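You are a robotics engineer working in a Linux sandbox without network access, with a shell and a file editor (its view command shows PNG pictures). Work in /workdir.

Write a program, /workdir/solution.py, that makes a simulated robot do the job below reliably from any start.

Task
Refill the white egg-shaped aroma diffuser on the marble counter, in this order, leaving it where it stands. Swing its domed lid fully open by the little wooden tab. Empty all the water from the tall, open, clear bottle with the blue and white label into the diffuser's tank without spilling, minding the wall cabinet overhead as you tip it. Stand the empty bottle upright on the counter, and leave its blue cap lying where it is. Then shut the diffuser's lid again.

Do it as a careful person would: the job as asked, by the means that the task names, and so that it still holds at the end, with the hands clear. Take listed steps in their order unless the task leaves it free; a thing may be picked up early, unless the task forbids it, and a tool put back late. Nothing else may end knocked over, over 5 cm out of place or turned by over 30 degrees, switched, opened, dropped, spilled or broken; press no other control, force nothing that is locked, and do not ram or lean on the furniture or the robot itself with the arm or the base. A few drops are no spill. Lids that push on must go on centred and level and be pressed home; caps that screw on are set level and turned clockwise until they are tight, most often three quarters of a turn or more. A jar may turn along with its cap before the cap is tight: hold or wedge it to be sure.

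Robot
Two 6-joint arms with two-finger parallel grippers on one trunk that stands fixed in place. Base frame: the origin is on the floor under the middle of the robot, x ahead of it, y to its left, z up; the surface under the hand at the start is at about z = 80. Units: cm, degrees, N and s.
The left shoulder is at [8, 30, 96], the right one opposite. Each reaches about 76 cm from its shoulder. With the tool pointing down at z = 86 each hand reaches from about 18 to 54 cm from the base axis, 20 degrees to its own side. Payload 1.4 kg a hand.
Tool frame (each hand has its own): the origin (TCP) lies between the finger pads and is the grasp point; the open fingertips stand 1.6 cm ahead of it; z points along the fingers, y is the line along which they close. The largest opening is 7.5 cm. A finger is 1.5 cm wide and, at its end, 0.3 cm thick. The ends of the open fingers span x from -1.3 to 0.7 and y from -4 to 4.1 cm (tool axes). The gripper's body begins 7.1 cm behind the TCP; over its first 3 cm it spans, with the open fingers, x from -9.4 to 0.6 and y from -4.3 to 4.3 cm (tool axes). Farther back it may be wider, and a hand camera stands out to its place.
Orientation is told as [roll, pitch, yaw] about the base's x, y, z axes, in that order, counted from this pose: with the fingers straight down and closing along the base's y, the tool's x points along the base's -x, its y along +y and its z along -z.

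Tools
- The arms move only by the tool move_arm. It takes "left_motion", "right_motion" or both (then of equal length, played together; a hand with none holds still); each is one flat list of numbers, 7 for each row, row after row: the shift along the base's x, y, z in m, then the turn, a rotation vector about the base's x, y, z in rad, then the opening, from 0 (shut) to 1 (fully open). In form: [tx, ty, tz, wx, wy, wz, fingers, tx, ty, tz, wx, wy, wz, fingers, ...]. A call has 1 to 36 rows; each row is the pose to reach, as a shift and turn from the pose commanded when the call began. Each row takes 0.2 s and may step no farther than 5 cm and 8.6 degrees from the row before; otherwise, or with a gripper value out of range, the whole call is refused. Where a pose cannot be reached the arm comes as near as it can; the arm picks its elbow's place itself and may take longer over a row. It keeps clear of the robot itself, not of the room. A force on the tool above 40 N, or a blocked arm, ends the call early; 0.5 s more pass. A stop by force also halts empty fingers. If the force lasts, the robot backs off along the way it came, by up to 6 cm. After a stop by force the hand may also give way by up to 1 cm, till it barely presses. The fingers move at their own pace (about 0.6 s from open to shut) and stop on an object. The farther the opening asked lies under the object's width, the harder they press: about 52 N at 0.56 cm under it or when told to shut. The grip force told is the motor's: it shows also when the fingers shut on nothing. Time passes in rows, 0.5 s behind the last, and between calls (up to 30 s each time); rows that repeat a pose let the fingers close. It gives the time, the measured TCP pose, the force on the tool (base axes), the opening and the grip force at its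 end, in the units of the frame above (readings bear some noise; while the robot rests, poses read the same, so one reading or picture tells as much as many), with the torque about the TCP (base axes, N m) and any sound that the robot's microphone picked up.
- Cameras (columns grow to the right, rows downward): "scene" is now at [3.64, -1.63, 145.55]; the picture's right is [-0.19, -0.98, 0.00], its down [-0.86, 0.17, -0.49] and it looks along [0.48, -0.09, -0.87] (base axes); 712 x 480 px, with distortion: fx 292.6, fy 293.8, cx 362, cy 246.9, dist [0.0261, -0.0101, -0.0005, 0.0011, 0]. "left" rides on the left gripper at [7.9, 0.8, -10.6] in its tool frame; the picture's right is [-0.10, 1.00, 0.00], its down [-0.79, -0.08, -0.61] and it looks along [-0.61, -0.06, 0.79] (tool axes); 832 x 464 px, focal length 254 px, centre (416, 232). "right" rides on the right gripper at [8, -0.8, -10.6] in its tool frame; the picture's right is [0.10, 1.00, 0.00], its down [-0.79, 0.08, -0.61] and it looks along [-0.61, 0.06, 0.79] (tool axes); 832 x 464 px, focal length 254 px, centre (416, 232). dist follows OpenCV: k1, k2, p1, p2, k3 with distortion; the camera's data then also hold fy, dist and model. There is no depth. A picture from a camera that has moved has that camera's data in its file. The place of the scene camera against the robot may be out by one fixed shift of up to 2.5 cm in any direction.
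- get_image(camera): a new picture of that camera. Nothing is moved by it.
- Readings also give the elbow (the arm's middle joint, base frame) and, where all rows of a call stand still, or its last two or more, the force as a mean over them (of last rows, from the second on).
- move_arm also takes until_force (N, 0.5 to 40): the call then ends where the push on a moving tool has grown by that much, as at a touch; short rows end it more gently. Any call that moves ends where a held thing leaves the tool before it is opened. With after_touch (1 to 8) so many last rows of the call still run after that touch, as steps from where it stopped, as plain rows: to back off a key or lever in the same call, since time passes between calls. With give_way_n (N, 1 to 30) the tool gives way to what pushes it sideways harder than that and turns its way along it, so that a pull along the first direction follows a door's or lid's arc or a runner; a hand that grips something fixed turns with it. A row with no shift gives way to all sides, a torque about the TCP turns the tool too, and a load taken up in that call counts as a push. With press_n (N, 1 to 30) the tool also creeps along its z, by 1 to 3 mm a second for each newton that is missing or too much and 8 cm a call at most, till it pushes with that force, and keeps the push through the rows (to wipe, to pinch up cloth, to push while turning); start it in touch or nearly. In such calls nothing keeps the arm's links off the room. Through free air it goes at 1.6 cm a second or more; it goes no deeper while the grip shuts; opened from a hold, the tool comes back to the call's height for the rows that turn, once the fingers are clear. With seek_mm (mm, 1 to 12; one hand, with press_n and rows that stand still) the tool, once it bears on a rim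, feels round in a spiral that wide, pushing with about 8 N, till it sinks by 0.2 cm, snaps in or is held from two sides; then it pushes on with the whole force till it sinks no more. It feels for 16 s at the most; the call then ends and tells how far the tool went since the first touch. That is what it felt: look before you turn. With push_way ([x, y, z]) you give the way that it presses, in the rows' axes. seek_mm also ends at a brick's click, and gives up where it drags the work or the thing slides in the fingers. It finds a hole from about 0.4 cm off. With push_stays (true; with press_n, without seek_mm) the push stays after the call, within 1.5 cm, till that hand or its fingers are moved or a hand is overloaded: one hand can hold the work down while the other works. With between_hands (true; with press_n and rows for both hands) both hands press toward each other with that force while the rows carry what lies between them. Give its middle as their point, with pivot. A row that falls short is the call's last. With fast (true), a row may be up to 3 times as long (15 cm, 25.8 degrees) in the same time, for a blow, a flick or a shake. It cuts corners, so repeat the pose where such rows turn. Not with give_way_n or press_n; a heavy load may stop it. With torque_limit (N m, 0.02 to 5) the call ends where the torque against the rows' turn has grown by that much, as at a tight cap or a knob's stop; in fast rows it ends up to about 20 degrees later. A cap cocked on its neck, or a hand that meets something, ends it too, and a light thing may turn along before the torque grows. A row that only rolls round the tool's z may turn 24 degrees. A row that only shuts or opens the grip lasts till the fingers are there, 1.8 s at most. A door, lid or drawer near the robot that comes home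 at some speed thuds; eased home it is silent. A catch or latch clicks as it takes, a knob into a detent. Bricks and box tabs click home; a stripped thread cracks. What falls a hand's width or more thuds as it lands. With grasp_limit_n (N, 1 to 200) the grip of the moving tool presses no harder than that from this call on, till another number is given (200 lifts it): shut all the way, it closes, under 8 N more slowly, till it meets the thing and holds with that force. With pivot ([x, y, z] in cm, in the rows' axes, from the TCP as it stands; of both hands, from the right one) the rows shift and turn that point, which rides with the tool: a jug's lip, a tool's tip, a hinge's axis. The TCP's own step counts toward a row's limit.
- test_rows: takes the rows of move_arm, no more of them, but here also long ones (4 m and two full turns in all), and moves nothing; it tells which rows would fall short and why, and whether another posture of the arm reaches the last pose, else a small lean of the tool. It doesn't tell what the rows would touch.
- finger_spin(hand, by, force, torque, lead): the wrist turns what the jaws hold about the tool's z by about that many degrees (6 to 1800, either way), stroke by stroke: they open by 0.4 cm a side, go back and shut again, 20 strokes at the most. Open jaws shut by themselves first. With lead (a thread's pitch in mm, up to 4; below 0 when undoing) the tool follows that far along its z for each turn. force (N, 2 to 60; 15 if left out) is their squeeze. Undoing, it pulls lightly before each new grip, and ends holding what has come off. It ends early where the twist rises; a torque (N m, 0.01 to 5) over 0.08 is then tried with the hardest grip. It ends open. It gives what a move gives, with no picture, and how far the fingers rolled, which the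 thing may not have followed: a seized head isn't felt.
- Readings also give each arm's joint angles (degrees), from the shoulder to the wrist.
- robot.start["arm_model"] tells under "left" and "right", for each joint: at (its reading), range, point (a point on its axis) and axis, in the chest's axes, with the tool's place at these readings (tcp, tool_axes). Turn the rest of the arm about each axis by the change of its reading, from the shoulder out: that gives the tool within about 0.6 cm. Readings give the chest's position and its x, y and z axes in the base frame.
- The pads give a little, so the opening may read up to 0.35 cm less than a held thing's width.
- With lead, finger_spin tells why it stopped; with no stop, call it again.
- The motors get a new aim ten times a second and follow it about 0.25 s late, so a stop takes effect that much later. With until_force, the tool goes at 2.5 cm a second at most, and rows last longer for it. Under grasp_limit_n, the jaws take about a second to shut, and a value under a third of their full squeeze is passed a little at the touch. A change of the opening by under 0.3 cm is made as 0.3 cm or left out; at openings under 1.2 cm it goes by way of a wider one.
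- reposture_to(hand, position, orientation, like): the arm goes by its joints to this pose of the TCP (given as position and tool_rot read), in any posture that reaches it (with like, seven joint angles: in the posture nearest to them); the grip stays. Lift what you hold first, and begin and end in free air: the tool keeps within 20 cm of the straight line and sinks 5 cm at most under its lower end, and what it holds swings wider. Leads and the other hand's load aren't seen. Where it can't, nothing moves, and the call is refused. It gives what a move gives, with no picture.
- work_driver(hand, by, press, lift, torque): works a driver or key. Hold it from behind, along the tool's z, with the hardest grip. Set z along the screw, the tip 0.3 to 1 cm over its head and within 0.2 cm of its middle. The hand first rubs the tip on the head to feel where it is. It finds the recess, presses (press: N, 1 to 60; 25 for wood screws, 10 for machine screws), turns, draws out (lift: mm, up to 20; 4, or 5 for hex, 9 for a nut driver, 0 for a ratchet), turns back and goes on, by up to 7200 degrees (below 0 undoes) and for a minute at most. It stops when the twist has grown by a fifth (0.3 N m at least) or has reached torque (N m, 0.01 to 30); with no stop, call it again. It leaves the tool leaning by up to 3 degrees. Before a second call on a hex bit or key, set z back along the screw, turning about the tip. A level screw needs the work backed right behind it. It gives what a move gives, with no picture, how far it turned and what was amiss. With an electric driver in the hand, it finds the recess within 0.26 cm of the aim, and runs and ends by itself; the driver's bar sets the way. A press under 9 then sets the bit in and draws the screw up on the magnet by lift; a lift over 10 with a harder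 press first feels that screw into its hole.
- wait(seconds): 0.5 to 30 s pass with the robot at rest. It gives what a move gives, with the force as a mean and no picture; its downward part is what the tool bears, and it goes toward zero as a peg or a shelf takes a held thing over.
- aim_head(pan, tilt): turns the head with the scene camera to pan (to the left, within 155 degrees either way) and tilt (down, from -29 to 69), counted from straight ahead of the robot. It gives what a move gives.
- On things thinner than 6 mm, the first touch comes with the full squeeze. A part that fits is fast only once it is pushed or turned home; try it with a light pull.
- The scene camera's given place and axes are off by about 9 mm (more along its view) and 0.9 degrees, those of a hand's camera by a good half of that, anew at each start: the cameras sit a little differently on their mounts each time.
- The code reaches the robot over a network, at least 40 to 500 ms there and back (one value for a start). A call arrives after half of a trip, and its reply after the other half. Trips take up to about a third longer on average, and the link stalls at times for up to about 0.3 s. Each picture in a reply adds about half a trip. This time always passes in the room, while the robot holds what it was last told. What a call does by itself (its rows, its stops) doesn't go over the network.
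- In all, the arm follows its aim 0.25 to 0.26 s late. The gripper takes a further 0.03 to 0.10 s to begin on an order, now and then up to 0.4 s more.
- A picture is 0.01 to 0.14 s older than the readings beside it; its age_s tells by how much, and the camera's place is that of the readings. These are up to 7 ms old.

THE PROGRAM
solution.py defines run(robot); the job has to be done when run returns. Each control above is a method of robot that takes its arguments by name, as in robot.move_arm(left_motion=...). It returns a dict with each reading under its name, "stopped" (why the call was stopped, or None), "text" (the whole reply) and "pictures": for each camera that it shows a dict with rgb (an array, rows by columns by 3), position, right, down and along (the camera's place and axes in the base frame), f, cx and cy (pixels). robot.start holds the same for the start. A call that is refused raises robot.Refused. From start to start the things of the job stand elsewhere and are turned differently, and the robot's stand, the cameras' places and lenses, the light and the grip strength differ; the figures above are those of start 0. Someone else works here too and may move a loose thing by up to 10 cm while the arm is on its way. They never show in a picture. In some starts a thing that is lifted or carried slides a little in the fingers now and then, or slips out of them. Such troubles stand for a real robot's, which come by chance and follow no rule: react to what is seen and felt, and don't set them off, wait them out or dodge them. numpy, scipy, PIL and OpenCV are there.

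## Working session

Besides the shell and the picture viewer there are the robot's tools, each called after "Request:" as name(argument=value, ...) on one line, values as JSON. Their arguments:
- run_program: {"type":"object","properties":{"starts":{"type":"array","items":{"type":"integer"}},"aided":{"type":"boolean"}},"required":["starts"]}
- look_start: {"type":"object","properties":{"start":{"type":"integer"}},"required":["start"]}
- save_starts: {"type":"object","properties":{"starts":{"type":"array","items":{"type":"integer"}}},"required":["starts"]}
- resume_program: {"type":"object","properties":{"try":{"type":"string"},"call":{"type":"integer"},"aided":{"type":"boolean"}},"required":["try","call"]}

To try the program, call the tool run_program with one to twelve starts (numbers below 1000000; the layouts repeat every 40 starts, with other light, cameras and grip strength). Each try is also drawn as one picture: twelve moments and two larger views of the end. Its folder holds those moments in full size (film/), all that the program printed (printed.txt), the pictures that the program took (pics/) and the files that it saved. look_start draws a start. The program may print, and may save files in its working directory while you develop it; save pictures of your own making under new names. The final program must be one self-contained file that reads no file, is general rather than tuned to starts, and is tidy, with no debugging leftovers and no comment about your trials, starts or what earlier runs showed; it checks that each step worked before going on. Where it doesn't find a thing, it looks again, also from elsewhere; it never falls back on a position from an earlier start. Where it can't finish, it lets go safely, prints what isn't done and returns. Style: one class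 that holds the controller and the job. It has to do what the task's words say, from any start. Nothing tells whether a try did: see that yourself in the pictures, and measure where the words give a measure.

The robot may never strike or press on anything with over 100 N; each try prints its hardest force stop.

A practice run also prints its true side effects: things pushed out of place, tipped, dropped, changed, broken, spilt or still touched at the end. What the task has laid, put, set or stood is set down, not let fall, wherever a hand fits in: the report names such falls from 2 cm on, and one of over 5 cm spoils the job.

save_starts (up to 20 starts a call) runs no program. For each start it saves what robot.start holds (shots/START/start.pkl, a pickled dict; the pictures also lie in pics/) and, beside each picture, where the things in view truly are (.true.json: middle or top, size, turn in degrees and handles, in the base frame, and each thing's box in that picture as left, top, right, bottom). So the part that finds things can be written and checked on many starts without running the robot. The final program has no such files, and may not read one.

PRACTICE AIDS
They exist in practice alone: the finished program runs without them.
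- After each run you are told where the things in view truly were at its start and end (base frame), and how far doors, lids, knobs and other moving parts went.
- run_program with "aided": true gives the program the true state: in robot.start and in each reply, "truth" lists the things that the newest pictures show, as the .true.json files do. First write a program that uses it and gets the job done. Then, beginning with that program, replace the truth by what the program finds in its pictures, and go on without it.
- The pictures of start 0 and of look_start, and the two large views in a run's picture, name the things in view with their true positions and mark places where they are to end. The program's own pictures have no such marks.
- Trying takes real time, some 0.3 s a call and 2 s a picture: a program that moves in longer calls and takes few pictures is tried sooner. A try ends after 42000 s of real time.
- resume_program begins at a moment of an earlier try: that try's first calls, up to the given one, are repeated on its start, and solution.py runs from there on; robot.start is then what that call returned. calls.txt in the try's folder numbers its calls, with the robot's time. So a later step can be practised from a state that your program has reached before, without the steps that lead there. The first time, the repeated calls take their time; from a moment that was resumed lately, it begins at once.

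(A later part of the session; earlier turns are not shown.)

```bash
cd /workdir && cat src/30_plan.py src/40_job.py
```

```text
    # ------------------------------------------------------------------ clearance

    @staticmethod
    def spheres(arm, width, held=None):
        """Centres and radii of balls that together hold the arm, its hand and a bottle in it."""
        finger = FINGER_BALLS + [0, width / 2, 0, 0]
        balls = np.vstack([np.stack([finger, finger * [1, -1, 1, 1]], 1).reshape(-1, 4), HAND_BALLS])
        if held is not None:
            balls = np.vstack([balls, np.column_stack([held[0] + BOTTLE_BALLS[:, :3] @ held[1].T, BOTTLE_BALLS[:, 3]])])
        links = [(arm.knuckle + 4.5 * arm.motor, 3.5), (arm.knuckle + 7.5 * arm.motor, 3.8), (arm.elbow, 6.5),
                 (arm.wrist + 2 * arm.motor, 4.3), ((arm.wrist + arm.knuckle) / 2 + 2 * arm.motor, 3.5)]
        links += [(arm.elbow + (arm.wrist - arm.elbow) * t + 2.5 * (1 - t) * UP, 4.6) for t in (0.25, 0.45, 0.65, 0.85)]
        centres = [arm.tcp[..., None, :] + balls[:, :3] @ np.swapaxes(arm.axes, -1, -2),
                   np.stack([centre for centre, _ in links], -2)]
        return np.concatenate(centres, -2), np.r_[balls[:, 3], [radius for _, radius in links]]

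    def from_clutter(self, points):
        cells = np.moveaxis(points - MAP_CORNER, -1, 0)
        return map_coordinates(self.clutter, cells, order=1, mode="nearest")

    def from_diffuser(self, points, angle=None):
        (origin, axes), (lid_origin, lid_axes) = self.diffuser(), self.lid(angle=angle)
        body, lid = (points - origin) @ axes, (points - lid_origin) @ lid_axes
        return np.minimum.reduce([profile_distance(FOOT_PROFILE, body), profile_distance(BODY_PROFILE, body),
                                  profile_distance(DOME_PROFILE, lid), box_distance(TAB_MIDDLE, TAB_HALF, lid)])

    def gaps(self, hand, q, width=None, held=None, bottle=True, swinging=None, angle=None):
        """How clear the arm is of everything in each of these postures.

        held is the pose in the hand of a bottle yet to be taken; bottle=False leaves the bottle out;
        swinging is the lid's angle while the fingertips work at it; angle is that of a lid they must clear.
        """
        held = self.bottle_in_hand() if held is None and bottle and self.holder == hand else held
        centres, radii = self.spheres(self.arm(hand, q), self.opening[hand] if width is None else width, held)
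        wall, tips = self.get("wall")[0], np.arange(len(radii)) < TIP_BALLS
        other = self.arm(OTHER[hand], self.joints[OTHER[hand]])
        cabinet = np.array([wall, 0, COUNTER + CABINET_HEIGHT + 40]), np.array([CABINET_DEPTH + 1, 90, 41])
        distances = [centres[..., 2] - COUNTER + 0.8, centres[..., 1] - self.side_wall,
                     wall - centres[..., 0] + np.where(tips, 1.5, -1.5), box_distance(*cabinet, centres),
                     box_distance(np.array([0, 0, 80]), np.array([11, 36, 20]), centres), self.from_clutter(centres),
                     np.linalg.norm(centres - (other.knuckle + other.tcp) / 2, axis=-1) - 13]
        if swinging is None:
            distances.append(self.from_diffuser(centres, angle))
        else:
            distances.append(self.from_diffuser(centres, swinging) + 0.6 + 9 * tips)
        if bottle and held is None:
            foot, axes = self.bottle()
            distances.append(profile_distance(BOTTLE_PROFILE, (centres - foot) @ axes))
        return (np.minimum.reduce(distances) - radii).min(-1)

    def strain(self, hand, q, **case):
        """The cost of postures: how near they come to things and to the ends of the joints."""
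        cost = shortfall(joint_room(q), 6 * DEG)
        able = cost < 1000
        cost[able] += shortfall(self.gaps(hand, q[able], **case) - 0.5, 2.0)
        return cost

    def route(self, hand, start, goal, spread, postures=lambda q: q):
        """Postures from start to goal, by way of two points chosen for a short and clear path."""
        ends = np.array([start, goal])
        floor = min(0.8, self.gaps(hand, postures(ends)).min() - 0.3)
        for attempt in range(4):
            vias, width = along(ends, [1 / 3, 2 / 3]), np.array([spread, spread]) * (1 + 0.4 * attempt)
            for turn_of_search in range(9):
                tries = vias + width * self.random.normal(size=(200, 2, len(start)))
                tries[0] = vias
                lines = np.concatenate([np.tile(ends[:1], (200, 1, 1)), tries, np.tile(ends[1:], (200, 1, 1))], 1)
                q = postures(along(lines, np.linspace(0, 1, 31)))
                arm, gaps, room = forward(hand, q), self.gaps(hand, q), joint_room(q)
                steps = sum(np.linalg.norm(np.diff(p, axis=1), axis=-1) for p in (arm.tcp, arm.knuckle, 8 * q))
                worry = 1 + np.maximum(3 - gaps, 0) ** 2 + 60 * np.maximum(floor + 0.4 - gaps, 0) + 600 * np.maximum(DEG - room, 0)
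                order = np.argsort(((steps + 1) * np.maximum(worry[:, 1:], worry[:, :-1])).sum(1))
                vias, width = tries[order[0]], 0.3 * width + 0.6 * tries[order[:15]].std(0)
                if turn_of_search == 0 and order[0] == 0 and gaps[0].min() > 3:
                    break
            q = postures(along(lines[order[0]], np.linspace(0, 1, 61)))
            if self.gaps(hand, q).min() > floor and joint_room(q).min() > min(0, joint_room(q[[0, -1]]).min() - 0.001):
                return q
        raise Trouble(f"no clear way for the {hand} arm")

    # ------------------------------------------------------------------ planning for the lid

    def on_tab(self, axes, angle, way):
        """For each set of tool axes, the TCP at which the shut fingertips bear on the tab, and how doubtful that is.

        way is 1 for the tab's underside and -1 for its top.
        """
        origin, lid_axes = self.lid(angle=angle)
        points = (FINGERTIP_POINTS - FINGERTIP) @ np.swapaxes(lid_axes.T @ axes, -1, -2)
        tip = np.tile(TAB_MIDDLE, (len(points), 1))

        def top(slack):
            outside = np.maximum(points[..., 0] + tip[:, :1] - TAB_MIDDLE[0] - TAB_HALF[0], np.abs(points[..., 1]) - TAB_HALF[1])
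            return (way * points[..., 2] - 3 * np.maximum(outside - slack, 0)).max(1)

        for _ in range(4):
            tip[:, 2] = TAB_MIDDLE[2] - way * (TAB_HALF[2] + top(0))
            placed = points + tip[:, None]
            gap = profile_distance(DOME_PROFILE, placed - 0.0).min(1)
            if angle < 20 * DEG:
                below = (placed - HINGE) @ about(1, -angle).T + HINGE
                gap = np.minimum(gap, profile_distance(BODY_PROFILE, below).min(1))
            tip[:, 0] = np.clip(tip[:, 0] + 0.3 - gap, 5.15, 7.0)
        doubt = top(0.3) - top(-0.3) + 3 * np.maximum(0.2 - gap, 0)
        return origin + tip @ lid_axes.T - axes @ FINGERTIP, doubt

    def plan_swing(self, start, end, bottle=True):
        """The hand, and its turn at each of the lid's angles, that best push the tab from start to end."""
        way, plans = np.sign(end - start), []
        angles = np.linspace(start, end, math.ceil(abs(end - start) / (10.6 * DEG)) + 1)
        turns = np.radians(grid(np.arange(-72, 89, 8), np.arange(-16, 65, 8), np.arange(-108, 109, 12)))
        axes = tool_axes(*turns.reshape(-1, 3).T)
        for hand in HANDS:
            layers = np.full((len(angles), len(axes)), 2000.0)
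            for layer, angle in zip(layers, angles):
                origin, lid_axes = self.lid(angle=angle)
                rough = self.solve(hand, origin + lid_axes @ (TAB_MIDDLE + [0.4, 0, -0.5 * way]) - axes @ FINGERTIP, axes)
                able = (joint_room(rough) > -3 * DEG) & (way * axes[:, :, 2] @ lid_axes[:, 2] > -0.8)
                if able.any():
                    tcp, doubt = self.on_tab(axes[able], angle, way)
                    layer[able] = 6 * doubt ** 2 + 1000 * (doubt > 1.4) + self.strain(
                        hand, self.solve(hand, tcp, axes[able]), width=0, swinging=angle, bottle=bottle)
            layers[0] *= 3
            cells, cost = cheapest_path(layers.reshape((-1,) + turns.shape[:-1]), [0.15, 0.15, 0.08])
            plans.append(SimpleNamespace(hand=hand, way=way, angles=angles, turns=turns[tuple(cells.T)], cost=cost))
        return min(plans, key=lambda plan: plan.cost)

    def swing_postures(self, plan, angles, lead=0.0):
        """The postures of a swing at these angles of the lid, with the fingertips that far ahead of the touch."""
        postures = []
        for angle in angles:
            at = np.clip((angle - plan.angles[0]) / (plan.angles[-1] - plan.angles[0]), 0, 1)
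            axes = tool_axes(*along(plan.turns, [at]).T)
            tcp = self.on_tab(axes, angle, plan.way)[0] + lead * plan.way * self.lid(angle=angle)[1][:, 2]
            postures.append(self.solve(plan.hand, tcp, axes)[0])
        return np.array(postures)

    def way_out(self, hand, q, length=5.0):
        """The straight shift on which the fingers best get clear of the diffuser and the standing bottle."""
        arm, lengths = self.arm(hand, q), np.linspace(0, length, 9)[1:]
        shifts = unit(self.random.normal(size=(500, 1, 3))) * lengths[:, None]
        fingers = FINGERTIP_POINTS + np.sign(FINGERTIP_POINTS) * [0, self.opening[hand] / 2, 0]
        points = arm.tcp + fingers @ arm.axes.T + shifts[..., None, :]
        foot, axes = self.bottle()
        free = np.minimum(self.from_diffuser(points), profile_distance(BOTTLE_PROFILE, (points - foot) @ axes)).min(-1)
        strain = self.strain(hand, self.solve(hand, arm.tcp + shifts, arm.axes), swinging=self.get("lid")[0], bottle=False)
        return shifts[np.argmax((free / (lengths + 0.6)).min(1) - 0.06 * strain.mean(1)), -1]

    def shifted(self, hand, q, shift, shares):
        """Postures at some shares of a straight shift of the tool."""
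        arm = self.arm(hand, q)
        return self.solve(hand, arm.tcp + np.multiply.outer(shares, shift), arm.axes)

    # ------------------------------------------------------------------ planning for the bottle

    @staticmethod
    def held_by(grip):
        """The bottle's foot and axes in the hand that has taken it in one of the GRIPS."""
        axes = tool_axes(0, grip[0], 0).T
        return axes @ [0, 0, -grip[1]], axes

    def holding(self, hand, held, foot, axes):
        """The postures that give a held bottle these poses."""
        tool = axes @ held[1].T
        return self.solve(hand, foot - rotate(tool, held[0]), tool)

    def beside(self, hand, held, foot, axes, share):
        """The postures that lie that share of the APPROACH short of holding an upright bottle."""
        share = np.asarray(share)[..., None]
        return self.holding(hand, held, foot + share * APPROACH[0] * axes[..., 0] + share ** 2 * APPROACH[1] * UP, axes)

    def standing_costs(self, hand, held, places):
        """For each place on the counter, the cost and heading of the best way to take or leave the bottle there."""
        headings = np.radians(np.arange(-100, 101, 8))
        axes, feet = about(2, headings), np.column_stack([places, np.full(len(places), COUNTER)])[:, None]
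        cost = sum(self.strain(hand, self.beside(hand, held, feet + lift * UP, axes, share), width=FULL_OPENING, bottle=False)
                   for share, lift in ((0, 0), (0.5, 0), (1, 0), (0, LIFT)))
        cost += 0.5 * (self.holding(hand, held, feet, axes)[..., 4] - math.pi / 2) ** 2
        return cost.min(1), headings[cost.argmin(1)]

    def pour_postures(self, hand, held, stages, choices):
        """Postures at rows of POUR, for choices of heading, way of tipping from it, extra height and shift aside."""
        tilt, short, height = np.moveaxis(stages, -1, 0)
        heading, side, extra, aside = np.moveaxis(choices, -1, 0)
        toward = about(2, heading + side)
        tipped = toward @ about(1, tilt)
        origin, axes = self.diffuser()
        lip = origin + axes @ (BODY_PROFILE[-1, 1] * UP) + rotate(toward, np.stack([-short - 0.17 * extra, aside, height + extra], -1))
        return self.holding(hand, held, lip - tipped @ LIP, tipped @ about(2, -side))

    def plan_pour(self, hand, held):
        """The best way for this hand to tip the bottle over the open tank."""
        choices = grid(np.radians(np.arange(-80, 81, 10)), np.radians(np.arange(-130, 131, 10)), [0, 1, 2.2, 4, 6], [-1.5, 0, 1.5])
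        risk = 0.9 * choices[..., 2] + 0.6 * choices[..., 3] ** 2 + 0.8 * np.cos(choices[..., 1]) ** 2
        layers = np.array([self.strain(hand, self.pour_postures(hand, held, stage, choices), width=2 * BOTTLE_RADIUS,
                                       held=held, angle=LID_OPEN) + risk * (1 if stage[0] > 60 * DEG else 0.1) for stage in POUR])
        cells, cost = cheapest_path(layers, [0.2, 0.2, 0.1, 0.2])
        return SimpleNamespace(choices=choices[tuple(cells.T)], cost=cost)

    # ------------------------------------------------------------------ getting about and looking

    def go(self, hand, goal):
        """Take an empty hand to a posture."""
        if np.abs(goal - self.joints[hand]).max() > 2 * DEG:
            self.follow(hand, self.route(hand, self.joints[hand], goal, np.full(6, 14 * DEG)))

    def withdraw(self, hand, rest=REST):
        """Get an empty hand out from among the things and back to its rest."""
        q = self.joints[hand]
        if self.gaps(hand, q) < 1:
            self.follow(hand, self.shifted(hand, q, self.way_out(hand, q, 6.0), [0.5, 1]), 4.0)
        self.go(hand, rest)
        self.grip(hand, 0)

    def draw_back(self):
        """Learn enough of the room to leave the start, and lift the hands off the counter."""
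        self.read(self.robot.aim_head(pan=LOOKS[0][0], tilt=LOOKS[0][1]))
        view = self.view("scene")
        self.search_walls(view)
        for name in THINGS:
            self.search(view, name)
        for hand in HANDS:
            self.follow(hand, self.shifted(hand, self.joints[hand], 9 * UP, [0.25, 0.5, 0.75, 1]))
            self.grip(hand, 0)

    def locate(self, name, views):
        """Find a thing in any of some pictures, where it was or elsewhere."""
        return any([self.track(view, name) for view in views]) or any(self.search(view, name) for view in views)

    def survey(self):
        """With the hands at rest, find the diffuser, its lid's angle, the bottle, the walls and all else that stands about."""
        pan, tilt, turned = LOOKS[self.setbacks % len(LOOKS)]
        for hand in HANDS:
            self.withdraw(hand, REST + np.radians(turned))
        self.read(self.robot.aim_head(pan=pan, tilt=tilt))
        views = [self.view(camera) for camera in CAMERAS]
        for name in THINGS:
            if not (self.track(views[0], name) or self.locate(name, views[1:]) or self.search(views[0], name)):
                raise Trouble(f"the {name} is not to be seen")
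        if self.lid_touched:
            self.reset("lid", self.search_lid(views, self.get("diffuser")[5:], np.radians(np.arange(-2, 110)))[1], [3 * DEG])
        self.search_walls(views[0])
        for view in views:
            self.track(view, "diffuser")
        self.map_clutter(views)
        self.note("survey", "right")

    def confirm(self, name, *cameras):
        """Make sure, by the first camera that shows it, that a thing is still where it was."""
        place, views = getattr(self, name)()[0], []
        for camera in cameras:
            views.append(self.view(camera))
            if self.track(views[-1], name):
                if np.linalg.norm(getattr(self, name)()[0] - place) < 2:
                    return
                break
        else:
            any(self.search(view, name) for view in views + [self.view("scene")])
        raise Trouble(f"the {name} is not where it was")

    def close_in(self, hand, name, posture, tolerance):
        """Go to a posture that hangs on where a thing is, looking at the thing till the hand is there."""
        for _ in range(3):
            self.follow(hand, posture(), 4.0)
            self.settle(hand, posture())
            self.confirm(name, hand, "scene")
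            self.note("close in", hand, 0, posture())
            if self.miss(hand, posture()) < tolerance:
                return

    # ------------------------------------------------------------------ the lid

    def swing_lid(self, end):
        """Push the lid by its tab, with shut fingertips, till it is fully open or shut."""
        plan = self.plan_swing(self.get("lid")[0], end)
        hand = plan.hand
        self.note("plan", plan)
        if plan.cost > FEASIBLE:
            raise Trouble("the tab is out of reach")

        def at_tab():
            return self.swing_postures(plan, self.get("lid"), -0.5)[0]

        shift = self.way_out(hand, at_tab())
        self.go(hand, self.shifted(hand, at_tab(), shift, 1))
        self.confirm("diffuser", hand, "scene")
        for share, tolerance in ((0.45, 0.4), (0, 0.22)):
            self.close_in(hand, "diffuser", lambda: self.shifted(hand, at_tab(), shift, share), tolerance)
        self.lid_touched = True
        angles = np.linspace(self.get("lid")[0], end + plan.way * 3 * DEG, 25)
        for k, stretch in enumerate(np.split(self.swing_postures(plan, angles[1:]), 6)):
            self.follow(hand, stretch, 4.0)
            self.note_sag(hand)
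            self.reset("lid", np.clip(angles[4 * k + 4], 0, LID_OPEN), [3 * DEG])
            self.note("swing", hand, angles[4 * k + 4] / DEG, stretch[-1])
        self.loosen("diffuser", 0.25 * NUDGE["diffuser"])
        self.follow(hand, at_tab(), 4.0)
        self.follow(hand, self.shifted(hand, at_tab(), self.way_out(hand, at_tab()), [0.5, 1]), 4.0)

    def open_lid(self):
        self.swing_lid(LID_OPEN)

    def shut_lid(self):
        self.swing_lid(0.0)

    # ------------------------------------------------------------------ the bottle

    def take_bottle(self):
        """Take the bottle with the hand and grip that also suit the pour, and lift it."""
        best = SimpleNamespace(cost=FEASIBLE, hand=None)
        for hand in HANDS:
            for held in map(self.held_by, GRIPS):
                (cost,), (heading,) = self.standing_costs(hand, held, self.bottle()[0][None, :2])
                if cost + 1 < best.cost:
                    cost += self.plan_pour(hand, held).cost
                    if cost < best.cost:
                        best = SimpleNamespace(cost=cost, hand=hand, held=held, heading=heading)
        self.note("plan", best)
        if best.hand is None:
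            raise Trouble("no hand can both take and pour the bottle")
        hand, axes = best.hand, about(2, best.heading)
        self.grip(hand, FULL_OPENING)
        self.go(hand, self.beside(hand, best.held, self.bottle()[0], axes, 1))
        self.confirm("bottle", hand, "scene")
        for share, tolerance in ((0.55, 0.4), (0, 0.35)):
            self.close_in(hand, "bottle", lambda: self.beside(hand, best.held, self.bottle()[0], axes, share), tolerance)
        self.grip(hand, 0, grasp_limit_n=SQUEEZE)
        self.read(self.robot.wait(seconds=0.5))
        tcp, tool = self.tool(hand)
        self.home = self.bottle()[0]
        self.holder, self.grip_axes = hand, tool.T @ axes
        self.reset("bottle", [*((self.home - tcp) @ tool), 0, 0], [0.3, 0.3, 0.3, 2 * DEG, 2 * DEG])
        self.check_hold()
        self.lift_to(self.home + LIFT * UP, best.heading)
        self.check_hold()
        self.note("lifted", hand)

    def check_hold(self):
        """Make sure that the bottle is in the fingers, and see how it sits there."""
        hand = self.holder
        if abs(self.width[hand] - 2 * BOTTLE_RADIUS) > 1.5:
            self.let_go()
            raise Trouble("the bottle is not in the fingers")
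        self.loosen("bottle", 0.2 * SLIP)
        if not self.track(self.view(hand), "bottle"):
            self.loosen("bottle", SLIP)
            raise Trouble("the bottle sits differently in the fingers")

    def let_go(self):
        hand, place = self.holder, self.bottle()[0]
        self.holder = None
        self.reset("bottle", [*place[:2], 0, 0, 0], np.multiply(BOTTLE_SPREAD, [0.2, 0.2, 1, 1, 1]))
        self.grip(hand, FULL_OPENING)
        self.sag[hand] = np.zeros(6)

    def lift_to(self, foot, heading, settle=True):
        """Raise or lower the bottle, upright, on a straight line."""
        hand = self.holder
        path = self.holding(hand, self.bottle_in_hand(), np.linspace(self.bottle()[0], foot, 4)[1:], about(2, heading))
        self.follow(hand, path, 3.0)
        if settle:
            self.settle(hand, path[-1], 0.25)

    def carry(self, foot, heading):
        """Take the bottle, upright, to a place."""
        hand, held, (start, axes) = self.holder, self.bottle_in_hand(), self.bottle()
        path = self.route(hand, np.r_[start, math.atan2(axes[1, 0], axes[0, 0])], np.r_[foot, heading], [5, 5, 4, 0.25],
                          lambda p: self.holding(hand, held, p[..., :3], about(2, p[..., 3])))
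        self.follow(hand, path, 8.0)
        self.check_hold()

    def pour(self):
        """Tip the bottle over the tank, stage by stage, till it has drained, and right it again."""
        hand = self.holder
        self.check_hold()
        plan = self.plan_pour(hand, self.bottle_in_hand())
        self.note("plan", plan)
        if plan.cost > FEASIBLE:
            self.stand_bottle()
            raise Trouble("the bottle can't be poured as it is held")

        def postures(at):
            return self.pour_postures(hand, self.bottle_in_hand(), along(POUR, at), along(plan.choices, at))

        arm = self.arm(hand, postures([0])[0])
        self.carry(arm.tcp + arm.axes @ self.bottle_in_hand()[0], plan.choices[0, 0])
        self.confirm("diffuser", hand, "scene", OTHER[hand])
        reached, stops = 0.0, np.linspace(0, 1, len(POUR))
        try:
            for stop, stage in zip(stops[1:], POUR[1:]):
                path = postures(np.linspace(reached, stop, 5)[1:])
                self.follow(hand, path, 6.0 if stage[0] < 60 * DEG else 3.0)
                reached = stop
                self.settle(hand, path[-1], 0.45)
                self.check_hold()
                self.note("pour", hand, stage[0] / DEG, path[-1])
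            self.read(self.robot.wait(seconds=3))
            self.emptied = True
        finally:
            if self.holder:
                self.follow(hand, postures(np.linspace(reached, 0, 41)), 9.0)

    def stand_bottle(self):
        """Set the bottle down upright, where it stood or else on the nearest free spot, and draw the fingers off it."""
        hand = self.holder
        self.check_hold()
        foot, heading = self.choose_spot(hand)
        self.carry(foot + LIFT * UP, heading)
        self.lift_to(foot + 1.2 * UP, heading)
        self.check_hold()
        self.lift_to(foot - 0.25 * UP, heading, settle=False)
        self.note("down", hand)
        held = self.bottle_in_hand()
        self.let_go()
        self.follow(hand, self.beside(hand, held, self.bottle()[0], about(2, heading), [0.25, 0.5, 0.75, 1]), 4.0)
        self.confirm("bottle", hand, "scene")
        self.note("stood", hand)

    def choose_spot(self, hand):
        places = self.home[:2] + grid(*[np.arange(-18, 19, 3.0)] * 2).reshape(-1, 2)
        balls = np.column_stack([places, np.full(len(places), COUNTER)])[:, None] + BOTTLE_BALLS[:, :3]
        plan = self.plan_swing(LID_OPEN, 0.0, bottle=False)
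        centres, radii = self.spheres(self.arm(plan.hand, self.swing_postures(plan, plan.angles)), 0)
        sweep = (np.linalg.norm(balls[:, :, None, None] - centres, axis=-1) - radii).min((2, 3))
        room = (np.minimum(self.from_clutter(balls) + 2, self.from_diffuser(balls)) - BOTTLE_BALLS[:, 3]).min(1)
        room = np.minimum(room, places[:, 0] - self.get("wall")[0] + COUNTER_DEPTH - BOTTLE_RADIUS + 2)
        costs, headings = self.standing_costs(hand, self.bottle_in_hand(), places)
        away = np.linalg.norm(places - self.home[:2], axis=1)
        costs += shortfall(room - 1, 3.0) + 2 * np.maximum(4 - (sweep - BOTTLE_BALLS[:, 3]).min(1), 0) ** 2 + 0.3 * away + 3 * (away > 0)
        best = np.argmin(costs)
        return np.r_[places[best], COUNTER], headings[best]

    # ------------------------------------------------------------------ the job

    def next_step(self):
        angle = self.get("lid")[0]
        if self.holder:
            return self.stand_bottle if self.emptied else self.pour
        if not self.emptied:
            return self.take_bottle if angle > OPEN_ENOUGH else self.open_lid
        return self.shut_lid if angle > SHUT_ENOUGH else None

    def refill(self):
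        """Take step after step, each chosen by what is seen, till the job is done or has failed too often."""
        self.draw_back()
        for _ in range(20):
            try:
                if not self.holder:
                    self.survey()
                step = self.next_step()
                if step is None:
                    return
                step()
            except (Trouble, self.robot.Refused) as trouble:
                print(f"Setback: {trouble}.")
                self.setbacks += 1
                if self.setbacks > 3:
                    break
        print("not done")
```

```bash
cd /workdir && cat src/10_vision.py
```

```text
    # ------------------------------------------------------------------ what is known

    def start_filter(self):
        """Lay out the state with the spread of each entry."""
        spreads = {"head": [1.6] * 3 + [0.6 * DEG] * 3, "wall": [5.0], "lid": [0.1 * DEG],
                   "diffuser": DIFFUSER_SPREAD, "bottle": BOTTLE_SPREAD}
        for hand in HANDS:
            spreads[hand + " joints"] = np.radians([0.7, 1, 1, 2.5, 2, 2.5])
            spreads[hand + " base"] = [1.3] * 3 + [0.7 * DEG] * 2
            spreads[hand + " rest"] = [0.12] * 3 + [0.2 * DEG] * 3
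            spreads[hand + " mount"] = [0.4] * 3 + [0.3 * DEG] * 3
        ends = np.cumsum([len(s) for s in spreads.values()])
        self.part = {name: slice(end - len(s), end) for (name, s), end in zip(spreads.items(), ends)}
        self.spread = np.concatenate(list(spreads.values()))
        self.state = np.zeros(len(self.spread))
        self.cov = np.diag(self.spread ** 2)
        for hand in HANDS:
            # However the joints are off, the fingertips stay within millimetres of their reading.
            slope = self.slopes(lambda x: self.tool(hand, x)[0], self.entries(self.arm_parts(hand)))
            gain = self.cov @ slope.T @ np.linalg.inv(slope @ self.cov @ slope.T + 0.5 ** 2 * np.eye(3))
            self.cov -= gain @ slope @ self.cov

    @staticmethod
    def arm_parts(hand):
        return [hand + " joints", hand + " base", hand + " rest"]

    def entries(self, names):
        return np.concatenate([np.arange(len(self.state))[self.part[name]] for name in names])

    def get(self, name, x=None):
        return (self.state if x is None else x)[self.part[name]]

    def reset(self, name, value, spread):
        """Forget a part of the state and start it anew."""
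        part = self.part[name]
        self.state[part] = value
        self.cov[part, :] = self.cov[:, part] = 0
        self.cov[part, part] = np.diag(np.square(spread, dtype=float))

    def loosen(self, name, spread):
        """Allow for a part of the state having changed."""
        self.cov[self.part[name], self.part[name]] += np.diag(np.square(spread, dtype=float))

    def slopes(self, function, entries, x=None):
        x = self.state if x is None else x
        here = function(x)
        slope = np.zeros((len(here), len(x)))
        for k in entries:
            nudged = x.copy()
            nudged[k] += 1e-4
            slope[:, k] = (function(nudged) - here) * 1e4
        return slope

    def arm(self, hand, q, x=None):
        """Where the arm truly is at the joint readings q."""
        base, rest = self.get(hand + " base", x), self.get(hand + " rest", x)
        arm, lean = forward(hand, q + self.get(hand + " joints", x)), tilted(base[3:])
        for name in ("shoulder", "elbow", "wrist", "knuckle", "tcp"):
            setattr(arm, name, (getattr(arm, name) - ARM_BASE[hand]) @ lean.T + ARM_BASE[hand] + base[:3] + rest[:3])
        arm.axes = turn(rest[3:]) @ lean @ arm.axes
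        return arm

    def tool(self, hand, x=None):
        arm = self.arm(hand, self.joints[hand], x)
        return arm.tcp, arm.axes

    def solve(self, hand, tcp, axes):
        """The joint readings at which the tool truly has these poses."""
        base, rest = self.get(hand + " base"), self.get(hand + " rest")
        lean = tilted(base[3:])
        tcp = (tcp - ARM_BASE[hand] - base[:3] - rest[:3]) @ lean + ARM_BASE[hand]
        return inverse(hand, tcp, (turn(rest[3:]) @ lean).T @ axes) - self.get(hand + " joints")

    def diffuser(self, x=None):
        d = self.get("diffuser", x)
        return d[:3] + COUNTER * UP, tilted(d[3:5]) @ about(2, d[5])

    def lid(self, x=None, angle=None):
        """The frame in which the lid's shape is that of the shut lid."""
        origin, axes = self.diffuser(x)
        swung = axes @ about(1, -(self.get("lid", x)[0] if angle is None else np.asarray(angle)))
        return origin + axes @ HINGE - swung @ HINGE, swung

    def bottle_in_hand(self, x=None):
        b = self.get("bottle", x)
        return b[:3].copy(), self.grip_axes @ tilted(b[3:])

    def bottle(self, x=None):
        """The middle of the bottle's foot, and its axes."""
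        if self.holder is None:
            b = self.get("bottle", x)
            return b[:3] + COUNTER * UP, tilted(b[3:])
        tcp, axes = self.tool(self.holder, x)
        foot, held = self.bottle_in_hand(x)
        return tcp + axes @ foot, axes @ held

    # ------------------------------------------------------------------ pictures

    def view(self, camera, picture=None):
        """A new picture, as channels in which light and colour cast are mere offsets."""
        picture = picture or self.robot.get_image(camera=camera)["pictures"][camera]
        for hand in {camera, self.holder} & set(HANDS):
            self.age_rest(hand)
        rgb = cv2.GaussianBlur(np.asarray(picture["rgb"], np.float32), (0, 0), 0.7)
        logs = np.log(rgb + 12)
        return SimpleNamespace(
            camera=camera, picture=picture, grey=rgb.mean(2), light=np.log(rgb.mean(2) + 12),
            warmth=logs[..., 0] - logs[..., 2], green=logs[..., 1] - logs[..., 0])

    def camera_pose(self, view, x=None):
        if view.camera == "scene":
            p, error = view.picture, self.get("head", x)
            return p["position"] + error[:3], np.column_stack([p["right"], p["down"], p["along"]]) @ turn(error[3:])
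        tcp, axes = self.tool(view.camera, x)
        error = self.get(view.camera + " mount", x)
        return tcp + axes @ (CAMERA_PLACE[view.camera] + error[:3]), axes @ turn(error[3:]) @ CAMERA_AXES[view.camera]

    @staticmethod
    def project(view, pose, points):
        p = view.picture
        local = (points - pose[0]) @ pose[1]
        depth = np.maximum(local[..., 2], 0.5)
        x, y = local[..., 0] / depth, local[..., 1] / depth
        if "dist" in p:
            k1, k2, p1, p2, k3 = p["dist"]
            rr = np.minimum(x * x + y * y, 3.0)
            gain = 1 + rr * (k1 + rr * (k2 + rr * k3))
            x, y = (x * gain + 2 * p1 * x * y + p2 * (rr + 2 * x * x), y * gain + p1 * (rr + 2 * y * y) + 2 * p2 * x * y)
        return np.stack([p["f"] * x + p["cx"], p.get("fy", p["f"]) * y + p["cy"]], -1)

    @staticmethod
    def sample(channel, pixels):
        return map_coordinates(channel, [pixels[..., 1], pixels[..., 0]], order=1, mode="nearest")

    @staticmethod
    def in_picture(view, pixels, border=3):
        rows, columns = view.grey.shape
        return ((pixels >= border) & (pixels < [columns - border, rows - border])).all(-1)

    @staticmethod
    def depth_inside(corners, pixels):
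        """How far pixels lie inside the convex hull of some corners."""
        hull = cv2.convexHull(np.clip(corners, -5000, 5000).astype(np.float32))[:, 0].astype(float)
        along = unit(np.roll(hull, -1, 0) - hull)
        offset = pixels[:, None] - hull
        return (along[:, 0] * offset[..., 1] - along[:, 1] * offset[..., 0]).min(1)

    def frames(self, view, x=None):
        """The pose of each thing that has outlines."""
        frames = {"diffuser": self.diffuser(x), "lid": self.lid(x), "bottle": self.bottle(x),
                  "wall": (np.array([self.get("wall", x)[0], 0, COUNTER]), np.eye(3))}
        if view.camera != "scene":
            frames["fingers"] = self.tool(view.camera, x)
        return frames

    def silhouette(self, view, pose, frame, corners, spacing):
        """Points and directions, in a thing's own frame, round the outline of a convex part of it."""
        world = corners @ frame[1].T + frame[0]
        if ((world - pose[0]) @ pose[1][:, 2]).min() < 1:
            return np.zeros((0, 3)), np.zeros((0, 3))
        pixels = self.project(view, pose, world).astype(np.float32)
        first = cv2.convexHull(pixels, returnPoints=False).ravel()
        second = np.roll(first, -1)
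        lengths = np.linalg.norm(pixels[second] - pixels[first], axis=1)
        reach = np.r_[0, np.cumsum(lengths)]
        count = int(np.clip(reach[-1] / spacing, 8, 110))
        at = (np.arange(count) + 0.5) * reach[-1] / count
        k = np.searchsorted(reach, at) - 1
        step = corners[second[k]] - corners[first[k]]
        return corners[first[k]] + step * ((at - reach[k]) / lengths[k])[:, None], unit(step)

    def outlines(self, view, things, x=None):
        """The outline points that the picture should show of these things."""
        pose, frames, found = self.camera_pose(view, x), self.frames(view, x), []

        def pixels_of(frame, points):
            return self.project(view, pose, points @ frames[frame][1].T + frames[frame][0])

        def add(name, frame, points, directions, kind, keep=True):
            keep = np.broadcast_to(keep, len(points))
            found.append((np.full(keep.sum(), name), np.full(keep.sum(), frame), points[keep], directions[keep],
                          np.broadcast_to(kind, len(points))[keep]))

        if "diffuser" in things:
            foot, body, dome = revolve(FOOT_PROFILE[1:]), revolve(BODY_PROFILE), revolve(DOME_PROFILE)
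            tab = TAB_MIDDLE + TAB_HALF * np.array([[i, j, k] for i in (-1, 1) for j in (-1, 1) for k in (-1, 1)])
            hulls = {"foot": pixels_of("diffuser", foot), "body": pixels_of("diffuser", body),
                     "dome": pixels_of("lid", dome), "tab": pixels_of("lid", tab)}
            points, directions = self.silhouette(view, pose, frames["diffuser"], foot, 5)
            add("foot", "diffuser", points, directions, COOLER,
                self.depth_inside(hulls["body"], pixels_of("diffuser", points)) < -3)
            for name, other, frame, corners in (("body", "dome", "diffuser", body), ("dome", "body", "lid", dome)):
                points, directions = self.silhouette(view, pose, frames[frame], corners, 5)
                pixels = pixels_of(frame, points)
                on_wood = self.depth_inside(hulls["foot"], pixels)
                add(name, frame, points, directions, np.where(on_wood > 0, WARMER, ANY_EDGE),
                    (np.abs(on_wood) > 2) & (self.depth_inside(hulls[other], pixels) < -1)
                    & (self.depth_inside(hulls["tab"], pixels) < -4))
            points, directions = self.silhouette(view, pose, frames["lid"], tab, 2.5)
            add("tab", "lid", points, directions, COOLER,
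                self.depth_inside(hulls["foot"], pixels_of("lid", points))
                < np.maximum(self.depth_inside(hulls["body"], pixels_of("lid", points)), -2))
        if "bottle" in things:
            eye = (pose[0] - frames["bottle"][0]) @ frames["bottle"][1]
            for name, radius, height, kind in (("band", BOTTLE_RADIUS, BAND_LOW, COOLER),
                                               ("band", BOTTLE_RADIUS, BAND_HIGH, WARMER),
                                               ("line", BOTTLE_RADIUS, LABEL_TOP, BLUE_LINE),
                                               ("ring", NECK_RADIUS, NECK_RING, BLUE_LINE)):
                points = circle(radius, height, 24 if name == "ring" else 48)
                outward = unit(points * [1, 1, 0])
                facing = (outward * unit(eye - points)).sum(1)
                seen = facing > 0.15 if name == "band" else (facing > 0.1) | (eye[2] > height + 3)
                add(name, "bottle", points, np.cross(UP, outward), kind, seen)
            label = np.vstack([circle(BOTTLE_RADIUS, BAND_LOW, 48), circle(BOTTLE_RADIUS, LABEL_TOP, 48)])
            points, directions = self.silhouette(view, pose, frames["bottle"], label, 6)
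            add("label", "bottle", points, directions, ANY_EDGE, np.abs(directions[:, 2]) > 0.9)
        if "wall" in things:
            points = np.array([[0, y, TILE_HEIGHT] for y in np.arange(-40, 50, 2.5)])
            add("tiles", "wall", points, np.tile([0.0, 1, 0], (len(points), 1)), TILE_EDGE)
        if "fingers" in things and view.camera != "scene":
            at = np.r_[np.linspace(0.1, 0.9, 7), 1.5, 2.5, np.linspace(3.2, 3.85, 4), np.linspace(4.1, 4.9, 7)]
            at = at[at > 2] if self.width[view.camera] < 2.5 else at
            k = at.astype(int)
            for side in (1, -1):
                corners = (FINGER_OUTLINE + [0, self.width[view.camera] / 2, 0]) * [1, side, 1]
                step = corners[k + 1] - corners[k]
                add("fingers", "fingers", corners[k] + step * (at - k)[:, None], side * unit(step), BRIGHTER)
        name, frame, point, direction, kind = (np.concatenate(column) for column in zip(*found))
        model = SimpleNamespace(name=name, frame=frame, point=point, direction=direction, kind=kind)
        keep = self.visible(view, pose, frames, model, x)
        return SimpleNamespace(**{key: value[keep] for key, value in vars(model).items()})

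    @staticmethod
    def placed(frames, model, ahead=0.0):
        world = model.point + ahead * model.direction
        for name, (origin, axes) in frames.items():
            mine = model.frame == name
            world[mine] = world[mine] @ axes.T + origin
        return world

    def visible(self, view, pose, frames, model, x):
        """Which outline points neither a thing nor an arm hides."""
        world = self.placed(frames, model)
        pixels = self.project(view, pose, world)
        keep = ((world - pose[0]) @ pose[1][:, 2] > 2) & self.in_picture(view, pixels, -40)
        distance = np.linalg.norm(pose[0] - world, axis=1)
        sight = unit(pose[0] - world)
        steps = np.minimum(np.r_[0.4, 0.8, 1.4, np.arange(2.2, 70, 1.6)], distance[:, None])
        ray = world[:, None] + steps[..., None] * sight[:, None]
        local = {name: (ray - origin) @ axes for name, (origin, axes) in frames.items()}
        for frame, profile in (("diffuser", BODY_PROFILE), ("diffuser", FOOT_PROFILE), ("lid", DOME_PROFILE)):
            keep &= profile_distance(profile, local[frame]).min(1) > -0.12
        keep &= (profile_distance(BOTTLE_PROFILE, local["bottle"]).min(1) > 0.2) | (model.frame == "bottle")
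        for hand in HANDS:
            if hand == view.camera:
                tcp, axes = frames["fingers"]
                for corners in [PALM_HULL] + [(FINGER_HULL + [0, self.width[hand] / 2, 0]) * [1, s, 1] for s in (1, -1)]:
                    inside = self.depth_inside(self.project(view, pose, corners @ axes.T + tcp), pixels)
                    keep &= (inside < -4) | (model.frame == "fingers") | ((world - tcp) @ axes[:, 0] > 1.5)
            else:
                centres, radii = self.spheres(self.arm(hand, self.joints[hand], x), self.width[hand])
                offset = centres - world[:, None]
                along = np.clip((offset * sight[:, None]).sum(-1), 0, distance[:, None])
                miss = np.linalg.norm(offset - along[..., None] * sight[:, None], axis=-1)
                keep &= (miss > np.maximum(radii, 0.8)).all(1) | (model.frame == "fingers")
        return keep

    def drawn(self, view, model, x, ahead=0.0):
        return self.project(view, self.camera_pose(view, x), self.placed(self.frames(view, x), model, ahead))
< truncated lines 270-294 >
... curve, -1, 1)
        found = (peak > np.where(model.kind == BLUE_LINE, 0.08, 0.13)) & (peak >= 0.97 * np.maximum(before, after))
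        return shift, found & self.in_picture(view, line[rows, best])

    def rough_fit(self, view, things, entries):
        """Search the filter's widest doubts for the state whose coloured outlines fall on coloured edges."""
        model = self.outlines(view, things)
        use = model.kind <= BLUE_LINE
        if use.sum() < 10:
            return self.state.copy()
        model = SimpleNamespace(**{key: value[use] for key, value in vars(model).items()})
        pixels, normals = self.normals(view, model, self.state)
        values, vectors = np.linalg.eigh(self.cov)
        root = vectors * np.sqrt(np.maximum(values, 0))
        slope = self.slopes(lambda x: self.drawn(view, model, x).ravel(), entries) @ root
        _, sizes, modes = np.linalg.svd(slope, full_matrices=False)
        sizes, modes = sizes[:8] / math.sqrt(len(pixels)), modes[:8]
        moves, sign = slope @ modes.T, np.where(model.kind == COOLER, -1, 1)
        rows, columns = view.grey.shape
        best = np.zeros((1, len(modes)))
        for blur, width in ((5.0, 60.0), (3.5, 8.0), (2.0, 3.5), (1.5, 2.0)):
            smooth = cv2.GaussianBlur(view.warmth, (0, 0), blur)
            across, down = (cv2.Sobel(smooth, -1, i, 1 - i) * blur / 3.2 for i in (1, 0))
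            valley = (cv2.GaussianBlur(view.warmth, (0, 0), 2.5 * blur) - smooth) * blur
            tries = best[self.random.integers(len(best), size=2000)]
            tries = tries + self.random.normal(size=tries.shape) * np.minimum(1.3, width / sizes)
            tries[:len(best)] = best
            at = np.rint(pixels + (tries @ moves.T).reshape(len(tries), -1, 2)).astype(int)
            u, v = np.clip(at[..., 0], 0, columns - 1), np.clip(at[..., 1], 0, rows - 1)
            strength = np.where(model.kind == BLUE_LINE, valley[v, u],
                                sign * (across[v, u] * normals[:, 0] + down[v, u] * normals[:, 1]))
            score = (np.clip(strength, -0.15, 0.4) * self.in_picture(view, at)).sum(1) - 0.25 * (tries ** 2).sum(1)
            best = tries[np.argsort(-score)[:12]]
        return self.state + root @ modes.T @ best[0]

    def fit(self, view, things):
        """Fit the outlines of some things to a picture. Returns the new state, and how much of each outline was found."""
        if view.camera == "scene":
            names = ["head"]
        else:
            names = self.arm_parts(view.camera) + [view.camera + " mount"]
            things = tuple(things) + ("fingers",)
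        if self.holder not in (None, view.camera):
            names += self.arm_parts(self.holder)
        entries = self.entries(names + [name for name in ("diffuser", "bottle", "wall") if name in things] + ["lid"])
        x, information = self.rough_fit(view, things, entries), np.linalg.inv(self.cov)
        unsure = view.camera != "scene" and np.diag(self.cov)[self.part[view.camera + " mount"]][1] > 0.04
        for reach in (6, 6, 5, 4, 3, 2.5, 2.5):
            model = self.outlines(view, things, x)
            pixels, normals = self.normals(view, model, x)
            shift, found = self.find_edges(view, model, pixels, normals, reach)
            scale = np.full(len(shift), reach / 3.5)
            if unsure and reach > 4:
                fingers = model.kind == BRIGHTER
                far_shift, far_found = self.find_edges(view, model, pixels, normals, 20)
                shift[fingers], found[fingers], scale[fingers] = far_shift[fingers], far_found[fingers], 6
            slope = self.slopes(lambda y: (self.drawn(view, model, y) * normals).sum(1), entries, x)
            trust = found / np.where(model.kind == ANY_EDGE, 2.2, 1.2) ** 2
            step = np.zeros(len(x))
            for _ in range(4):
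                weight = trust / (1 + ((shift - slope @ step) / scale) ** 2)
                total = information + slope.T @ (slope * weight[:, None])
                step = np.linalg.solve(total, slope.T @ (weight * shift) - information @ (x - self.state))
            x = x + step
        good = found & (np.abs(shift - slope @ step) < 1.3)
        due = self.in_picture(view, pixels) & ((model.kind != ANY_EDGE) | good)
        groups = {"diffuser": np.isin(model.frame, ("diffuser", "lid")), "bottle": model.frame == "bottle", "tab": model.name == "tab"}
        return SimpleNamespace(state=x, cov=np.linalg.inv(total), model=model, good=good,
                               found={name: int((good & mine).sum()) for name, mine in groups.items()},
                               due={name: int((due & mine).sum()) for name, mine in groups.items()})

    @staticmethod
    def shows(fit, name):
        return fit.found[name] >= max(20, 0.55 * fit.due[name])

    def track(self, view, name):
        """Whether a picture shows a thing about where it is expected; if so, the filter learns from the picture."""
        things, kept = ("diffuser", "bottle", "wall"), self.cov.copy()
        fit = self.fit(view, things)
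        if fit.found[name] < 0.85 * fit.due[name]:
            self.loosen(name, NUDGE[name] if name == "diffuser" or not self.holder else SLIP)
            nudged = self.fit(view, things)
            if nudged.found[name] > 1.12 * fit.found[name] + 5:
                fit = nudged
        self.note("track", view, name, fit)
        self.state, self.cov = (fit.state, fit.cov) if self.shows(fit, name) else (self.state, kept)
        return self.shows(fit, name)

    def age_rest(self, hand):
        """What the arm's model leaves unexplained holds only near the posture where it was seen."""
        keep = math.exp(-np.sum(((self.joints[hand] - self.pictured_at[hand]) / (40 * DEG)) ** 2)) * 0.95
        part = self.part[hand + " rest"]
        self.state[part] *= keep
        self.cov[part, :] *= keep
        self.cov[:, part] *= keep
        self.loosen(hand + " rest", self.spread[part] * math.sqrt(1 - keep ** 2))
        self.pictured_at[hand] = self.joints[hand].copy()

    # ------------------------------------------------------------------ searching the counter

    def search_counter(self, view, score):
        """The place on the counter that scores best; score gets a function that reads rings round each place."""
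        pose = self.camera_pose(view)
        places = np.stack(np.meshgrid(np.arange(20, 82, 0.6), np.arange(-48, 30, 0.6)), -1).reshape(-1, 2)
        facing = np.arctan2(*(pose[0][:2] - places).T[::-1])

        def ring(channel, radius, height, span=65, count=9):
            a = facing[:, None] + np.radians(np.linspace(-span, span, count))
            points = np.stack([places[:, :1] + radius * np.cos(a), places[:, 1:] + radius * np.sin(a),
                               np.full(a.shape, COUNTER + height)], -1)
            return self.sample(channel, self.project(view, pose, points))

        return places[np.argmax(score(ring))]

    def search_diffuser(self, view):
        """Look for a wooden band under a plain white body."""
        def score(ring):
            wood = ring(view.warmth, 6.0, 2.4, 80, 11)
            white = [ring(view.warmth, r, z) for r, z in ((5.5, 5.5), (5.2, 8.3), (4.8, 10.2))]
            light = np.hstack([ring(view.light, r, z) for r, z in ((5.5, 5.5), (5.2, 8.3), (4.8, 10.2))])
            inner = np.clip(wood - ring(view.warmth, 5.4, 5.8, 60, 11), 0, 0.7).mean(1)
            outer = np.clip(wood - ring(view.warmth, 7.6, 0, 80, 11), 0, 0.7).mean(1)
            neutral = np.median(view.warmth[view.light > np.median(view.light)])
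            plain = np.clip(np.abs(np.hstack(white) - neutral), 0, 0.5).mean(1)
            dark = np.clip(np.median(view.light) - light, 0, 0.5).mean(1)
            return np.minimum(inner, outer) + 0.5 * (inner + outer) - plain - dark
        return self.search_counter(view, score)

    def search_bottle(self, view):
        """Look for a blue band, a blue line and a blue ring over one another."""
        valley = cv2.GaussianBlur(view.warmth, (0, 0), 3.0) - view.warmth

        def score(ring):
            band = ring(view.warmth, BOTTLE_RADIUS, (BAND_LOW + BAND_HIGH) / 2)
            above, below = ring(view.warmth, BOTTLE_RADIUS, 6.5), ring(view.warmth, BOTTLE_RADIUS + 1, 0)
            stripe = np.clip(np.minimum(above, below) - band, 0, 0.5).mean(1)
            line = np.clip(ring(valley, BOTTLE_RADIUS, LABEL_TOP, 165, 12), -0.1, 0.15).mean(1)
            neck = np.clip(ring(valley, NECK_RADIUS, NECK_RING, 165, 12), -0.1, 0.3).mean(1)
            return stripe + line + 1.5 * neck
        return self.search_counter(view, score)

    def tab_strength(self, view, origins, axes):
        """How much the picture shows a small wooden patch where each of these lid frames has its tab."""
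        pose = self.camera_pose(view)
        offsets = np.array([[0.3, 0, 0], [0.3, 0.6, 0], [0.3, -0.6, 0]])
        world = origins[..., None, :] + np.einsum("...ij,kj->...ki", axes, TAB_MIDDLE + offsets)
        pixels = self.project(view, pose, world)
        size = view.picture["f"] * 2.3 / np.linalg.norm(world[:, 0] - pose[0], axis=1)
        around = self.sample(view.warmth, pixels[:, :1] + size[:, None, None] * circle(1, 0, 12)[:, :2])
        patch = self.sample(view.warmth, pixels).mean(1)
        return (patch - np.sort(around, 1)[:, -4]) * self.in_picture(view, pixels[:, 0])

    def search_lid(self, views, yaws, angles):
        """Of some headings of the diffuser and angles of its lid, the pair that puts the tab where the pictures have it."""
        pairs = grid(yaws, angles).reshape(-1, 2)
        upright = tilted(self.get("diffuser")[3:5]) @ about(2, pairs[:, 0])
        swung = upright @ about(1, -pairs[:, 1])
        origins = self.diffuser()[0] + upright @ HINGE - swung @ HINGE
        strength = sum(np.clip(self.tab_strength(view, origins, swung), 0, 0.6) for view in views)
        self.note("lid search", pairs, strength)
        return pairs[np.argmax(strength)]

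    def search_walls(self, view):
        """Find how far ahead the green tiles stand, and the side wall near which they end."""
        pose, xs, ys = self.camera_pose(view), np.arange(55, 105, 0.4), np.arange(-75, -30, 0.5)

        def green(x, y, heights):
            return self.sample(view.green, self.project(view, pose, grid(x, y, COUNTER + np.array(heights))))

        across = np.arange(-30, 30, 2.0)
        below, above, lowest = np.moveaxis(green(xs, across, [TILE_HEIGHT - 1, TILE_HEIGHT + 1, 1.5]), -1, 0)
        best = np.argmax(np.median(below - above, 1) + np.median(lowest - green(xs - 1.5, across, [0])[..., 0], 1))
        self.reset("wall", xs[best], [1.5])
        tiled = green([xs[best]], ys, [11, 12, 13])[0].mean(1) > np.median(0.8 * below[best] + 0.2 * above[best])
        self.side_wall = ys[np.argmax(np.r_[tiled[:-2] & tiled[1:-1] & tiled[2:], True])] - 3

    def search(self, view, name):
        """Search a picture for the diffuser or the bottle, and believe the find only if the outlines fit."""
        kept = self.state.copy(), self.cov.copy()
        if name == "bottle":
            self.reset("bottle", [*self.search_bottle(view), 0, 0, 0], BOTTLE_SPREAD)
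        else:
            self.reset("diffuser", [*self.search_diffuser(view), 0, 0, 0, 0], DIFFUSER_SPREAD)
            self.get("diffuser")[5] = self.search_lid([view], np.radians(np.arange(-180, 180, 2)), self.get("lid"))[0]
        fit = self.fit(view, (name,))
        self.note("search", view, name, fit)
        self.state, self.cov = (fit.state, fit.cov) if self.shows(fit, name) else kept
        return self.shows(fit, name)

    # ------------------------------------------------------------------ mapping what else stands about

    def covered(self, view, pose):
        """The pixels that the arms, the diffuser and the bottle fill."""
        frames = self.frames(view)
        hulls = [revolve(profile + [0.5, 0]) @ frames[name][1].T + frames[name][0] for name, profile in
                 (("diffuser", FOOT_PROFILE), ("diffuser", BODY_PROFILE), ("lid", DOME_PROFILE + [0.8, 0.3]), ("bottle", BOTTLE_PROFILE))]
        corners = unit(grid(*[[-1, -0.4, 0.4, 1]] * 3).reshape(-1, 3))
        for hand in HANDS:
            centres, radii = self.spheres(self.arm(hand, self.joints[hand]), self.width[hand])
            hulls += [centre + corners * (radius + 0.8) for centre, radius in zip(centres, radii)]
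        mask = np.zeros(view.grey.shape, np.uint8)
        for hull in hulls:
            if ((hull - pose[0]) @ pose[1][:, 2]).min() > 2:
                cv2.fillConvexPoly(mask, cv2.convexHull(self.project(view, pose, hull).astype(np.int32)), 1)
        return mask > 0

    def map_clutter(self, views):
        """Carve away the space in which any picture shows bare marble or wall; what is left stands on the counter."""
        cells, wall = grid(*map(np.arange, MAP_SIZE)) + MAP_CORNER, self.get("wall")[0]
        x, y = cells[..., 0, 0], cells[..., 0, 1]
        counter = (x > wall - COUNTER_DEPTH + 2) & (x < wall - 4) & (y > self.side_wall + 2)
        free, strange = cells[..., 2] > COUNTER + TALLEST, np.zeros_like(counter)
        for view in views:
            pose = self.camera_pose(view)
            pixels = self.project(view, pose, cells)
            shown = self.in_picture(view, pixels) & ((cells - pose[0]) @ pose[1][:, 2] > 2)
            u, v = np.moveaxis(np.rint(pixels).astype(int) * shown[..., None], -1, 0)
            shown &= ~self.covered(view, pose)[v, u]
            marble = counter & shown[..., 0]
            light, warmth, green = (cv2.medianBlur(channel, 5) - np.median(channel[v[marble, 0], u[marble, 0]])
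                                    for channel in (view.light, view.warmth, view.green))
            tiles = (np.abs(green - 0.13) < 0.09) & (np.abs(warmth + 0.13) < 0.09) & (light > -0.6)
            odd = (light < -1.0) | ~tiles & ((warmth + 1.7 * green > 0.04) | (warmth < -0.12))
            size = 2 * round(150 / np.linalg.norm(pose[0] - self.diffuser()[0])) + 1
            odd = cv2.morphologyEx(odd.astype(np.uint8), cv2.MORPH_OPEN, np.ones((size, size)))
            odd = cv2.morphologyEx(odd, cv2.MORPH_CLOSE, np.ones((2 * size + 1, 2 * size + 1)))
            self.note("mask", view, odd)
            free |= shown & (cv2.dilate(odd, np.ones((3, 3)))[v, u] == 0)
            strange |= marble & (odd[v[..., 0], u[..., 0]] > 0)
        for origin, radius in ((self.diffuser()[0], 9), (self.bottle()[0], 5)):
            strange &= np.hypot(x - origin[0], y - origin[1]) > radius
        heights = np.logical_and.accumulate(~free, axis=2).sum(2) * strange
        # Tall things may end in thin or white tops that the pictures don't set off.
        heights = np.where(heights > 11, np.minimum(heights + 7, TALLEST), heights)
        self.note("map", heights)
        self.clutter = distance_transform_edt(cells[..., 2] >= COUNTER + heights[..., None]) - 0.5
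```

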